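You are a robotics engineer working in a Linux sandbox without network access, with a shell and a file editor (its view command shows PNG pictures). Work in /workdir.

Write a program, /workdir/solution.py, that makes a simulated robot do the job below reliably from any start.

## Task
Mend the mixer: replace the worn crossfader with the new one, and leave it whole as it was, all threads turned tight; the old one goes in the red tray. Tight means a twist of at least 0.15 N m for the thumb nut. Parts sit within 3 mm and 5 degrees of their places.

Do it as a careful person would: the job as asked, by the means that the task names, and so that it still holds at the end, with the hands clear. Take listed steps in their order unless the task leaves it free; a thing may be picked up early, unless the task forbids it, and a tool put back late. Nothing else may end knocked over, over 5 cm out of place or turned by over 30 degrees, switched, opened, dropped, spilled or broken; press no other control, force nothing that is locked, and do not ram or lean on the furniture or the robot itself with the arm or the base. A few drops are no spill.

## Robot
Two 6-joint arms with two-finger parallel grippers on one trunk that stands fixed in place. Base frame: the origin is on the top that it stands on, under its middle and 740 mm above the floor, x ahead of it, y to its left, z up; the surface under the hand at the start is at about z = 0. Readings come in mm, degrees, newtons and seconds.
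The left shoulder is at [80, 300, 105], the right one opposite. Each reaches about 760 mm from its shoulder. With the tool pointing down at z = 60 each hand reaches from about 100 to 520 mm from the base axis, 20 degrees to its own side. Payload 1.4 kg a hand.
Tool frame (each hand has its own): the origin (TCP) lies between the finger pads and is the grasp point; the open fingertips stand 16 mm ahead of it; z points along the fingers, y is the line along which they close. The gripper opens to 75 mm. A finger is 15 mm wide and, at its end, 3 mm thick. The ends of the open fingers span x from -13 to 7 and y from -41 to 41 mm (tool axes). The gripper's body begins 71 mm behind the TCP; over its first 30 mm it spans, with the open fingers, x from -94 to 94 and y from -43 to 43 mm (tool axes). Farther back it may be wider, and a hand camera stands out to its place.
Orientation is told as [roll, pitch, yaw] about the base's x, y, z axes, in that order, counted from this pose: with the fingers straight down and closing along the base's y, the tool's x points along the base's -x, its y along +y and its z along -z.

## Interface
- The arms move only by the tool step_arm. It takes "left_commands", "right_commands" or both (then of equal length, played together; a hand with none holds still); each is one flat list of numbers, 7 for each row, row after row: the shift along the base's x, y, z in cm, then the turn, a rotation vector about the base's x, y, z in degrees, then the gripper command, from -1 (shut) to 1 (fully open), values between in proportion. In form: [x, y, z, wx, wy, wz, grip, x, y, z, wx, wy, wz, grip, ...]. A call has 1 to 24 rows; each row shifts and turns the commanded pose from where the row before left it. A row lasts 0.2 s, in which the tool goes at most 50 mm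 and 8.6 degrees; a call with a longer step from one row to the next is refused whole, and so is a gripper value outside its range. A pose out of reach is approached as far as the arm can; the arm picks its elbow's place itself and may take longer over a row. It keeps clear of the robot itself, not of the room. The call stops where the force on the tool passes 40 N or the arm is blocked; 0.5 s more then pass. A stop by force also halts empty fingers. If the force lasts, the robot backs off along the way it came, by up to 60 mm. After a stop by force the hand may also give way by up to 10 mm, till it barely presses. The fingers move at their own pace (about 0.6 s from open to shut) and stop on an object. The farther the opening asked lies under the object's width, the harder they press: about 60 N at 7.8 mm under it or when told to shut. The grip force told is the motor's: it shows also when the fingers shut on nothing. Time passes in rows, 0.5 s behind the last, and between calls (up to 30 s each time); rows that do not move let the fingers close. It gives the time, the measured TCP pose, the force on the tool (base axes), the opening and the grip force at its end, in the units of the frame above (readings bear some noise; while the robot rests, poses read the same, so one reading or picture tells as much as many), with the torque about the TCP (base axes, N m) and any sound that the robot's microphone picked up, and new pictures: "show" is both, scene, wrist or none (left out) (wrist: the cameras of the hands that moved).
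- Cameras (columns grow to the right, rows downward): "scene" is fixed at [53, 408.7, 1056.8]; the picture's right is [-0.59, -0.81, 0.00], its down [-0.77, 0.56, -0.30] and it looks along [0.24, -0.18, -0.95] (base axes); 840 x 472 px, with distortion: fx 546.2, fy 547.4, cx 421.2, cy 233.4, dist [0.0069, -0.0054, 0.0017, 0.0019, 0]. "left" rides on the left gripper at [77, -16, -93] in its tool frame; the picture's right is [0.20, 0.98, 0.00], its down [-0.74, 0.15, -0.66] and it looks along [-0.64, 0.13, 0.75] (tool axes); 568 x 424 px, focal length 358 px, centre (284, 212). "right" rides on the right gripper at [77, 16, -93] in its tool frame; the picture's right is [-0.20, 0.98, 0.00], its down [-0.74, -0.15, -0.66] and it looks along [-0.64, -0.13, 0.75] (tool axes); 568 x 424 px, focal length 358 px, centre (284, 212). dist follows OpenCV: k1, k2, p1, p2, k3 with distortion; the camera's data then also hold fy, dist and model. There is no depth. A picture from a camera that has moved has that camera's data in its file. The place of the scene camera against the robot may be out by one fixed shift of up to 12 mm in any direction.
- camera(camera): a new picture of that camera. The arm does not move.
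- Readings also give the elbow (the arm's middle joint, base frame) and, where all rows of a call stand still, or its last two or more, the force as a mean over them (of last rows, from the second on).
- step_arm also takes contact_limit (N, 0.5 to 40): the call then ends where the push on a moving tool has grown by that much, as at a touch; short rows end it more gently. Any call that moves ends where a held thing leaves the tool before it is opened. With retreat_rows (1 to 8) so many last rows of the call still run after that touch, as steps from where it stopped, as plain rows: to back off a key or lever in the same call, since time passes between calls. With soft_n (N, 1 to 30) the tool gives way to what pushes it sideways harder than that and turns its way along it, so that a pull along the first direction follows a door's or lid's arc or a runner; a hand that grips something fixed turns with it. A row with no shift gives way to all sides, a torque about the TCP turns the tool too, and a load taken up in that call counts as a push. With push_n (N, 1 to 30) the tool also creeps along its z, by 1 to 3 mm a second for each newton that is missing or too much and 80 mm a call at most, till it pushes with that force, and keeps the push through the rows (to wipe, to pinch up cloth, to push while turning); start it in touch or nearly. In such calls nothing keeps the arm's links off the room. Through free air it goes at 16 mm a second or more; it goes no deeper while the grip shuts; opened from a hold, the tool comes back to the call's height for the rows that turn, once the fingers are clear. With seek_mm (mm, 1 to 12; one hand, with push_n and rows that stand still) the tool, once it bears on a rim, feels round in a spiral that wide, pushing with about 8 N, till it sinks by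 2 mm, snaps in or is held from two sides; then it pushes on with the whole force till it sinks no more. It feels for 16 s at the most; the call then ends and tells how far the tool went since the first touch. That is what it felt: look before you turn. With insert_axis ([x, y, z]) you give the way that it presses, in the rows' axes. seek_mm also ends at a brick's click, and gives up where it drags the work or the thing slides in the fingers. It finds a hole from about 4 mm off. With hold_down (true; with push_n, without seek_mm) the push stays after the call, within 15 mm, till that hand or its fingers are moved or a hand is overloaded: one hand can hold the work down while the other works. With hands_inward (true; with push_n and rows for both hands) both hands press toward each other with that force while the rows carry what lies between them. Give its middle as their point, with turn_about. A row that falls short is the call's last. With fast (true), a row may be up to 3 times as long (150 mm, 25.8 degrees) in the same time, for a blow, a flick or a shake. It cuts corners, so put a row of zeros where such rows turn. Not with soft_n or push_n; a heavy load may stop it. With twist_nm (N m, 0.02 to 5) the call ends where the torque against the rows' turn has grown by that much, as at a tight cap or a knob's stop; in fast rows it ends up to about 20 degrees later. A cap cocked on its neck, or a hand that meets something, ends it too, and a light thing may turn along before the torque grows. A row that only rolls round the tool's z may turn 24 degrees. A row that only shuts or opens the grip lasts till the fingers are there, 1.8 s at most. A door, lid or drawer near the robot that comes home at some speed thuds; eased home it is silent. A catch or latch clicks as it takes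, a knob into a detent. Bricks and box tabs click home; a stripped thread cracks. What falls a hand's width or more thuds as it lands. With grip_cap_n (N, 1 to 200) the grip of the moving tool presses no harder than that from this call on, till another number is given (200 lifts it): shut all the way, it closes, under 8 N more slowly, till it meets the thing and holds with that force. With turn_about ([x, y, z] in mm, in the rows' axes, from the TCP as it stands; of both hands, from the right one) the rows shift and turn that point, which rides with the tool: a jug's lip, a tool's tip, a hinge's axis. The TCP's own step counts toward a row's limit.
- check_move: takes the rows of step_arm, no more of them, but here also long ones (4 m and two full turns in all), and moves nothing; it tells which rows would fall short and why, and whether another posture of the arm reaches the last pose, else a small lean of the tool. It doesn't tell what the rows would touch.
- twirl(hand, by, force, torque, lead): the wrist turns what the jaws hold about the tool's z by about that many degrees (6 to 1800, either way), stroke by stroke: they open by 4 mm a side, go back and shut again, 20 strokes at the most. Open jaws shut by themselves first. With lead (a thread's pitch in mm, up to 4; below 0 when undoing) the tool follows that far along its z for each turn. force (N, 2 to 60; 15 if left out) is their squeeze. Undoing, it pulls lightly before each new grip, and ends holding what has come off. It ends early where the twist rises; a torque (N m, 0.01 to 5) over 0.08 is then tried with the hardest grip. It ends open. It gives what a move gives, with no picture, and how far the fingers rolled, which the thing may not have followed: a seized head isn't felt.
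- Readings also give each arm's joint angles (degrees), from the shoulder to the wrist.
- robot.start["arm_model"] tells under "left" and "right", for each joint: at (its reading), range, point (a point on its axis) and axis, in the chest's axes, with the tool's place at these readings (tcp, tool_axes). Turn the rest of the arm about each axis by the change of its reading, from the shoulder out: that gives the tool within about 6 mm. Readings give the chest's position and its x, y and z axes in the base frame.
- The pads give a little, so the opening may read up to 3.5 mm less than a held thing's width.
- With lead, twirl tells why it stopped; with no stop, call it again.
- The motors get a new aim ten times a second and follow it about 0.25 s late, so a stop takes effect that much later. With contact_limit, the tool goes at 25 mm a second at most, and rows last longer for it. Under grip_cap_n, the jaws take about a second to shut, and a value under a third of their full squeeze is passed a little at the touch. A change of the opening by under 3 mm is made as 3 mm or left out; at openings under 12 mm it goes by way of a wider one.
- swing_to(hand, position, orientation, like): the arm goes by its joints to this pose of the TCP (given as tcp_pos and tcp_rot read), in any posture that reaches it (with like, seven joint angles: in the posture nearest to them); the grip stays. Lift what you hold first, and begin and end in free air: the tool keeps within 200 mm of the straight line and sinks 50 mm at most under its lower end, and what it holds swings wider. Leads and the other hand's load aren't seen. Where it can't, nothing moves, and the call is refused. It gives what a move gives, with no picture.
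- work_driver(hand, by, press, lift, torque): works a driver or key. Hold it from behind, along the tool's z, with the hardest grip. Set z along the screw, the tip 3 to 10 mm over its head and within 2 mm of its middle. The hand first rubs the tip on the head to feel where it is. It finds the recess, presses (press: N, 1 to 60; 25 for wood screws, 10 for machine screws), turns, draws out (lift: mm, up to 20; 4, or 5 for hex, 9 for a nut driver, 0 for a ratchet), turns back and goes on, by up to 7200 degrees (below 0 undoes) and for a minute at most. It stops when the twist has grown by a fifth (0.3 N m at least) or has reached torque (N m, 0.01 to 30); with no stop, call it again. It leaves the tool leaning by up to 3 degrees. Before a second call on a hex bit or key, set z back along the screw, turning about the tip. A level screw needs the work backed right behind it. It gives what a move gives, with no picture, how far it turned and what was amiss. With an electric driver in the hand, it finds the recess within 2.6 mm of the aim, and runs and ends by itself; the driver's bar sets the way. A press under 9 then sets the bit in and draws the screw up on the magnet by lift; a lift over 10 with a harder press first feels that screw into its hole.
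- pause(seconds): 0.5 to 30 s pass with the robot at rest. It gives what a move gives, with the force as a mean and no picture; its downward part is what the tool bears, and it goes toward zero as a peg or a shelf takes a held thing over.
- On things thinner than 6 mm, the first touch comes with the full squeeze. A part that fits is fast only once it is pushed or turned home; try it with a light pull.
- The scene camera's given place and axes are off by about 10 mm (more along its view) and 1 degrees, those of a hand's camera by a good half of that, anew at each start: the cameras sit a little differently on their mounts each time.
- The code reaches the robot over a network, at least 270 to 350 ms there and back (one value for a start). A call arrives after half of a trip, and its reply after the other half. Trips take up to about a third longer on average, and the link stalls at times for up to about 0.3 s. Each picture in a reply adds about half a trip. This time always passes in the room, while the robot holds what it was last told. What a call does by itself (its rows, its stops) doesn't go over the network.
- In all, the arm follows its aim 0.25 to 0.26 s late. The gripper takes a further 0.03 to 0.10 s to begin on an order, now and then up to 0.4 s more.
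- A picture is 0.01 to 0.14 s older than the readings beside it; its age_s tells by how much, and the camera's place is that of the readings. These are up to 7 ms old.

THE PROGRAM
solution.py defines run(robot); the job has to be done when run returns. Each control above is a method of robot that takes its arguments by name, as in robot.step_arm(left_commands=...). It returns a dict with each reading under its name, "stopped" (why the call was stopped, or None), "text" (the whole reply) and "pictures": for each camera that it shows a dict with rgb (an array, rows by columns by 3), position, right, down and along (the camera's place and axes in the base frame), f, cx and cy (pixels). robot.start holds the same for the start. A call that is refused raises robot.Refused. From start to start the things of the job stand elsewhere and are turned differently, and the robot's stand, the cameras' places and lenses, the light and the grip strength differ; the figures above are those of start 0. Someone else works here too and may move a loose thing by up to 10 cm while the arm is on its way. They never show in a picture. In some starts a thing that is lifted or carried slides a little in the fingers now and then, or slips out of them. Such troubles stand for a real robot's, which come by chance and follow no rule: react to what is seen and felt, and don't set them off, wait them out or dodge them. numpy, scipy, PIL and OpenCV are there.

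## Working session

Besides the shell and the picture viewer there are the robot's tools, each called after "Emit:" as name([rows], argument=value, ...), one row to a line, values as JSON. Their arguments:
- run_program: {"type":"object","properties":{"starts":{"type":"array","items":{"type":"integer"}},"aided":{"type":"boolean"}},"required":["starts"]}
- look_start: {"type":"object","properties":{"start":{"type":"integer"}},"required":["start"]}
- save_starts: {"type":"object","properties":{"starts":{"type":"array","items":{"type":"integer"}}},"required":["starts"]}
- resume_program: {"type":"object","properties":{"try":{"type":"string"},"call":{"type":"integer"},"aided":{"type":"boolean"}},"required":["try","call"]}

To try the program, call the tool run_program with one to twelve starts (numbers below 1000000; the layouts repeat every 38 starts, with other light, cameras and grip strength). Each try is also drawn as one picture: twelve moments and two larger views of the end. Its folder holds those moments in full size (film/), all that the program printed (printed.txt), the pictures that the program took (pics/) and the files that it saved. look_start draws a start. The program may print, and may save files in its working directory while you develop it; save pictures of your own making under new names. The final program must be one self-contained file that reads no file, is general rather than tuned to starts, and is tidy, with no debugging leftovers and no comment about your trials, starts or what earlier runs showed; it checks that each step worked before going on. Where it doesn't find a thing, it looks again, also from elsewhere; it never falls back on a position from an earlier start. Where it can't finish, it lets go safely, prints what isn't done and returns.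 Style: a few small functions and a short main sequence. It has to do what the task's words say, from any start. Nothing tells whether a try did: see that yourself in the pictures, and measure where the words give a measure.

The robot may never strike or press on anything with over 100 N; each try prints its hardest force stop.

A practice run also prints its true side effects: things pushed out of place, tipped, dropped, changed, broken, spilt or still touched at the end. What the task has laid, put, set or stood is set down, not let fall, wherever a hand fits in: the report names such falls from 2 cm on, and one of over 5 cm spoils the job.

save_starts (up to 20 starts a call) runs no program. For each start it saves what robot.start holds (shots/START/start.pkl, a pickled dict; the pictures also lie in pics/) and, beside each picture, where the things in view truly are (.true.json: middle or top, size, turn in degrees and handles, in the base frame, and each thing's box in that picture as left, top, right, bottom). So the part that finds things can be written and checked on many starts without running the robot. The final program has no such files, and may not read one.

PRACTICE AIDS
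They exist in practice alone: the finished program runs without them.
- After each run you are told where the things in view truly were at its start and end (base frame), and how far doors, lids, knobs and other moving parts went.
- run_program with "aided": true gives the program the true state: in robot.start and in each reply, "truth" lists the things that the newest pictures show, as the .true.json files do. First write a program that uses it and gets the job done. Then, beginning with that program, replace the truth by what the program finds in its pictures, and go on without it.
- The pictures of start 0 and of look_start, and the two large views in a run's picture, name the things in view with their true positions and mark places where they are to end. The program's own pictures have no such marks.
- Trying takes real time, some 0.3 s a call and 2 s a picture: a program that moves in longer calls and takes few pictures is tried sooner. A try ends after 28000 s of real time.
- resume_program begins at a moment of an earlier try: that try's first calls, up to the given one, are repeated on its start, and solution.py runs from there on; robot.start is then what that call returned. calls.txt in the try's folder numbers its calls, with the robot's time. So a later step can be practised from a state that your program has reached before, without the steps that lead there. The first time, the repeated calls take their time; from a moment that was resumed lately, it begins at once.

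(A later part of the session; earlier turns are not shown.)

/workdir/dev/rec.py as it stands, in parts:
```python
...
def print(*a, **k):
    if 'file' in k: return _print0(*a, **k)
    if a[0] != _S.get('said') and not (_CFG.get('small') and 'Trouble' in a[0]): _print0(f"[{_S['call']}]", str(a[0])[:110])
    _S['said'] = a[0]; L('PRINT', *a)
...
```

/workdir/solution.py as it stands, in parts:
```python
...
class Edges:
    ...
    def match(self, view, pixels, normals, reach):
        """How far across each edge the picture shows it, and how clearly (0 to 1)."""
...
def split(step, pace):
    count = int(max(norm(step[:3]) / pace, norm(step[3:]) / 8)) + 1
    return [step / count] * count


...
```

View /workdir/tmp/o.png

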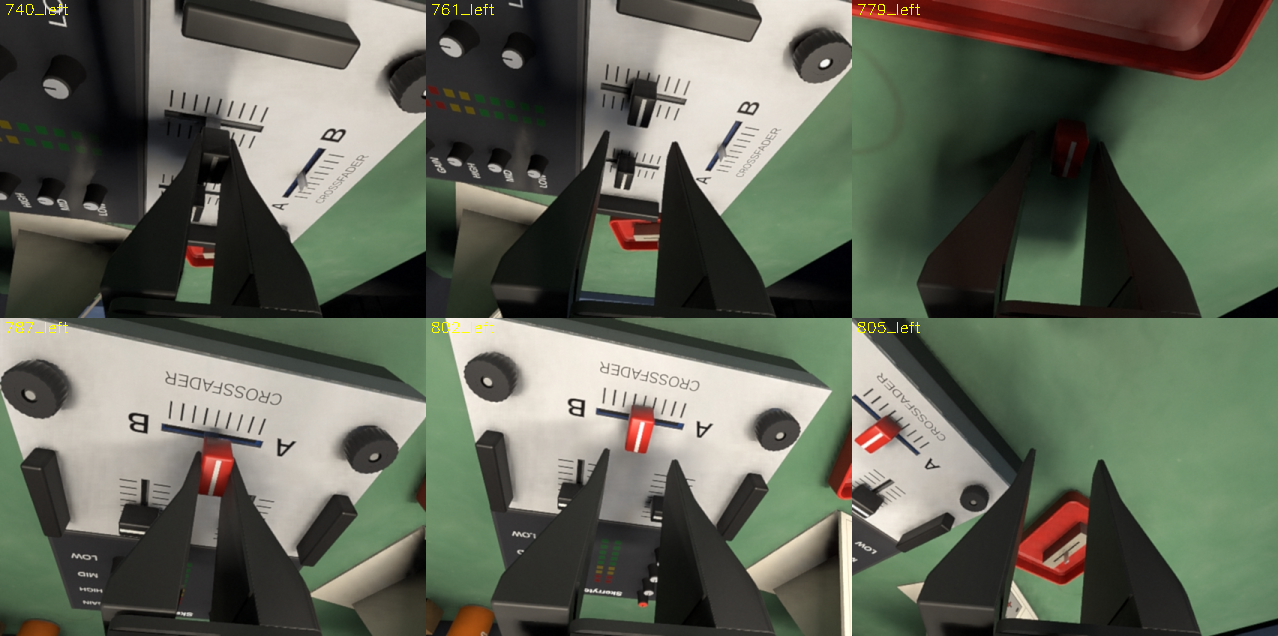

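```bash
cd /workdir && md5sum solution.py runs/056_start533/solution.py && cat > tmp/fitcheck.py <<'E'
import numpy as np
# mixer, plate, fader, nuts, caps at the end of batch 056 (x, y, turn), from the run's report
D={533:[(292,92,-139),(243,150,-139),(222,173,41),[(276,240)],[(294,144,-139),(240,97,-139),(222,173,-139)]],
540:[(378,-279,-40),(331,-337,-40),(309,-361,140),[(234,-318),(365,-427)],[(326,-285,-40),(381,-332,-39),(309,-361,-41)]],
544:[(342,232,-129),(283,279,-130),(259,300,51),[(301,375),(193,243)],[(335,284,-129),(289,228,-129),(259,300,-130)]],
549:[(317,154,-133),(264,206,-133),(240,227,-134),[(287,300),(170,176)],[(315,206,-133),(265,154,-133),(240,227,-133)]],
551:[(249,42,-178),(247,118,-178),(245,149,2),[(329,167),(159,161)],[(283,82,-178),(211,79,-178),(245,149,-178)]],
554:[(312,-217,127),(372,-173,127),(398,-153,-53),[(461,-212),(359,-76)],[(364,-223,127),(321,-166,127),(398,-153,128)]],
557:[(328,-227,132),(384,-177,132),(407,-155,-48),[(475,-208),(361,-82)],[(380,-228,133),(332,-175,133),(407,-155,132)]],
560:[(388,47,-165),(369,120,-165),(361,151,15),[(439,187),(275,144)],[(413,93,-165),(343,75,-165),(361,151,-164)]],
564:[(254,168,177),(257,242,177),(260,275,-3),[(346,285),(176,294)],[(292,204,177),(220,208,176),(260,275,177)]],
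569:[(367,-209,128),(425,-163,128),(452,-144,-52),[(516,-202),(412,-67)],[(419,-214,128),(375,-157,128),(452,-144,128)]],
573:[(340,116,-123),(277,157,-123),(250,175,-123),[(285,254),(191,112)],[(328,167,-124),(288,107,57),(250,175,-123)]],
599:[(369,71,-142),(323,131,-142),(304,155,38),[(362,219),(227,115)],[(374,123,-142),(317,79,-142),(304,155,-142)]]}
for s,(m,p,f,n,c) in D.items():
    loc=lambda q:(complex(*q[:2])-complex(*m[:2]))*np.exp(-1j*np.radians(m[2]))
    off=lambda q,*g:min(abs(loc(q)-x) for x in g)
    ang=max(abs((q[2]-m[2]+90)%180-90) for q in [p,f,*c])
    print(s,'plate %.1f fader %.1f nuts %.1f caps %.1f  turn %d'%(off(p,-75j),off(f,-107j),max(off(q,85-122j,-85-122j) for q in n),max(off(q,36-38j,-36-38j,-107j) for q in c),ang))
E
python3 tmp/fitcheck.py
python3 - <<'E'
import re,glob
peaks=[]
for f in sorted(glob.glob('/workdir/runs/055_*/log.txt')):
    cur=[];out=[]
    for l in open(f):
        m=re.match(r'\[\d+\] [lr] 3 d \[[^\]]*\] \[\s*\S+\s+\S+\s+(\S+?)\s*\].* Tz (\S+)',l)
        if m and -3.3<float(m[1])<-2.6: cur.append(float(m[2]))
        elif cur and re.match(r'\[\d+\] [lr] ',l): out.append((len(cur),max(cur)));cur=[]
    print(f.split('/')[-2],out)
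E
```

```text
1b6d922b23a27359658f33c25055d918  solution.py
1b6d922b23a27359658f33c25055d918  runs/056_start533/solution.py
533 plate 1.4 fader 0.3 nuts 0.2 caps 0.4  turn 0
540 plate 1.3 fader 0.2 nuts 0.5 caps 0.8  turn 1
544 plate 0.7 fader 0.7 nuts 0.8 caps 0.8  turn 1
549 plate 2.0 fader 1.3 nuts 1.4 caps 1.3  turn 1
551 plate 1.2 fader 0.3 nuts 0.8 caps 1.0  turn 0
554 plate 1.1 fader 0.7 nuts 0.8 caps 0.7  turn 1
557 plate 0.3 fader 0.7 nuts 0.8 caps 0.7  turn 1
560 plate 0.7 fader 0.9 nuts 1.3 caps 0.9  turn 1
564 plate 1.3 fader 0.4 nuts 0.8 caps 0.4  turn 1
569 plate 1.1 fader 1.1 nuts 1.2 caps 1.1  turn 0
573 plate 0.2 fader 0.8 nuts 1.1 caps 0.8  turn 1
599 plate 0.9 fader 0.9 nuts 1.2 caps 0.9  turn 0
055_start498 []
055_start502 []
055_start505 []
055_start507 []
055_start510 []
055_start513 []
055_start514 []
055_start519 []
055_start525 []
055_start531 []
```

```bash
cd /workdir && grep -nE '^\[[0-9]+\] [lr] 3 ' runs/055_start498/log.txt | cut -c1-190 | sed -n 1,60p | tail -32
```

```text
(no output)
```

```bash
cd /workdir && cat dev/lg.sh; grep -n 'cap25' runs/055_start498/log.txt | tail -1 | cut -c1-220; n=$(grep -n 'twist' runs/055_start498/log.txt | tail -1 | cut -d: -f1); sed -n "$n,$((n+24))p" runs/055_start498/log.txt | cut -c1-230
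```

```text
#!/bin/sh
# lg.sh TRY from to [grep pattern]
awk -F'[][|]' -v a=$2 -v b=$3 '$2>=a && $2<=b' runs/$1/log.txt | grep -v '    check ' | grep -E "${4:-.}" | sed -e 's/  */ /g; s/\[ /[/g; s/ \]/]/g; s/|[0-9]*\] \./]/; s/{"side.*//; s/; the commanded.*//; s/.grip_cap_n.: /cap/' | cut -c1-${W:-190}
[581|1748]    . l 21 d [ -0.9 -12.    2.5] [   2.5   -2.2 -134.5] -> [150.4 215.5  81.7] [-0.7  7.5 -7.6] gap 22.5 F [0.7 0.  0.7] Tz -0.03 {'grip_cap_n': 25, 'twist_nm': 0.2}   STOP stopped in row 7 (left hand): the torque grew b
[582|1749]    . l 1 d [0. 0. 0.] [0. 0. 0.] -> [150.4 215.6  81.7] [-0.7  7.5 -7.5] gap 22.2 F [-0.3 -1.   0.6] Tz -0.09 {'grip_cap_n': 200}    
[583|1750]    . l 3 d [ 0.  -0.1  0. ] [ 0.  0. -3.] -> [150.2 215.   81.7] [-0.6  7.6 -8.2] gap 22.2 F [-1.9  1.7 -0.4] Tz 0.17     
[584|1752]    . l 3 d [ 0.  -0.1  0. ] [ 0.  0. -3.] -> [150.2 214.8  81.7] [ -0.4   7.5 -10.9] gap 22.2 F [4.1 0.5 1.4] Tz 0.29     
[585|1754]    . l 3 d [-0.1  0.   0. ] [ 0.  0. -3.] -> [150.1 214.7  81.7] [ -0.5   7.5 -12.8] gap 22.2 F [ 0.1 -1.7  0.2] Tz 0.19     
[586|1755]    . l 3 d [ 0.  -0.1  0. ] [ 0.  0. -3.] -> [150.1 214.4  81.8] [ -0.5   7.4 -16. ] gap 22.2 F [1.3 2.8 0.2] Tz 0.35     
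[587|1756]    . l 3 d [-0.1 -0.1  0. ] [ 0.  0. -3.] -> [150.  214.1  81.8] [ -0.6   7.4 -18.6] gap 22.2 F [-0.2 -1.5 -0.3] Tz 0.28     
[588|1758]    . l 1 d [0.1 0.1 0. ] [0. 0. 3.] -> [150.3 214.4  81.8] [ -0.6   7.3 -18.4] gap 22.2 F [-0.2 -1.2 -0.1] Tz -0.08     
[589|1759]    . l 1 d [0. 0. 0.] [0. 0. 0.] -> [150.1 214.2  81.8] [ -0.6   7.3 -18.6] gap 41.2 F [-0.1 -0.4  0.3] Tz 0.02     
[590|1761]    . l 6 d [ 0.1 -0.1 50. ] [0. 0. 0.] -> [150.  214.3 130.3] [ -0.5   7.6 -18.9] gap 41.2 F [ 0.7  0.9 -0.1] Tz 0.02  PIC   
[590|1761] STEP 12 press_on left cap {"side": "left", "tcp": [150.0, 214.3, 130.3]}
[594|1761] plan left cap w23.4 lean0 to [295.  202.7  66.1] roll -19->32
[596|1769]    . l 24 d [  71.7 -274.   -43. ] [ -2.7  -7.4 -25.5] -> [221.  -58.7  90. ] [  0.   -0.3 -44.4] gap 41.2 F [-0.6  0.9 -1. ] Tz -0.03     
[597|1770]    . l 3 d [ 0.5 -0.4  0.3] [-0.3  0.1 -0.1] -> [221.5 -59.7  90.4] [ -0.2  -0.3 -44.4] gap 41.2 F [ 0.5 -3.   2.3] Tz 0.05  PIC   
[597|1770] find left cap  1 (array([221.9, -61. ,   6.2]), -135, np.float64(1.0))
[597|1770] locate left cap at [221.9 -61.    6.2] up [-0.  0.  1.] hd -135 truth []
[598|1776]    . l 13 d [  0.4  -1.2 -45.3] [ 0.3  0.1 -0.1] -> [222.1 -61.7  43.7] [ -0.1   0.1 -44.6] gap 41.2 F [ 0.9 -2.7 -0.4] Tz -0.03     
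[599|1777]    . l 1 d [ 0.  0. -5.] [0. 0. 0.] -> [223.2 -62.3  41.6] [ -0.1  -0.1 -44.6] gap 41.2 F [ 0.6 -1.4  0.6] Tz -0.03     
[600|1778]    . l 1 d [ 0.  0. -5.] [0.1 0.1 0. ] -> [222.4 -61.9  37.1] [ -0.1   0.  -44.6] gap 41.2 F [ 0.2 -3.1  0.5] Tz 0.01     
[601|1779]    . l 1 d [ 0.  0. -5.] [0.1 0.  0. ] -> [223.  -62.4  32.7] [ -0.2  -0.2 -44.5] gap 41.2 F [ 1.3 -3.2  0.8] Tz 0.0     
[602|1780]    . l 1 d [ 0.  0. -5.] [ 0.2  0.1 -0.1] -> [221.9 -62.1  27. ] [  0.    0.4 -44.6] gap 41.2 F [ 0.6 -0.7  1. ] Tz -0.01     
[603|1781]    . l 1 d [ 0.  0. -5.] [-0.2 -0.1  0. ] -> [222.7 -62.1  22.6] [ -0.1   0.1 -44.6] gap 41.2 F [ 2.3 -4.   2.4] Tz 0.01     
[604|1782]    . l 1 d [ 0.  0. -5.] [0. 0. 0.] -> [222.1 -62.5  22.1] [ -0.1   0.1 -44.6] gap 41.0 F [ 1.9 -0.4  5.9] Tz 0.01     
[605|1783]    . l 2 d [ 0.  -0.8 14.4] [-0.2 -0.1  0.1] -> [221.9 -60.4  25. ] [  0.1   0.6 -44.6] gap 41.2 F [-0.6  0.9 -0.5] Tz 0.0     
[605|1783] feel_level left cap level 4.7
```

```bash
cd /workdir && python3 - <<'E'
import re,glob
allp=[]
for f in sorted(glob.glob('/workdir/runs/05[45]_*/log.txt')):
    cur=[];out=[]
    for l in open(f):
        m=re.search(r'\. [lr] 3 d \[[^\]]*\] \[([^\]]*)\].* Tz (\S+)',l)
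        z=float(m[1].split()[-1]) if m else 0
        if -3.3<z<-2.6: cur.append(float(m[2]))
        elif cur and re.search(r'\. [lr] \d',l): out.append(max(cur));cur=[]
    print(f.split('/')[-2],out); allp+=out
print(len(allp),min(allp),sorted(allp)[len(allp)//2],max(allp))
E
cmp solution.py tmp/final_b.py
```

```text
054_start456 [0.29, 0.35]
054_start458 [0.33, 0.4]
054_start460 [0.36, 0.31]
054_start462 [0.28, 0.35]
054_start465 [0.33, 0.32]
054_start468 [0.27, 0.34]
054_start471 [0.31, 0.36]
054_start473 [0.32, 0.37]
054_start479 [0.42, 0.41]
054_start483 [0.3, 0.29]
055_start498 [0.26, 0.35]
055_start502 [0.3, 0.34]
055_start505 [0.38, 0.33]
055_start507 [0.35, 0.34]
055_start510 [0.4, 0.31]
055_start513 [0.35, 0.35]
055_start514 [0.36, 0.42]
055_start519 [0.41, 0.34]
055_start525 []
055_start531 [0.3, 0.3]
38 0.26 0.34 0.42
```

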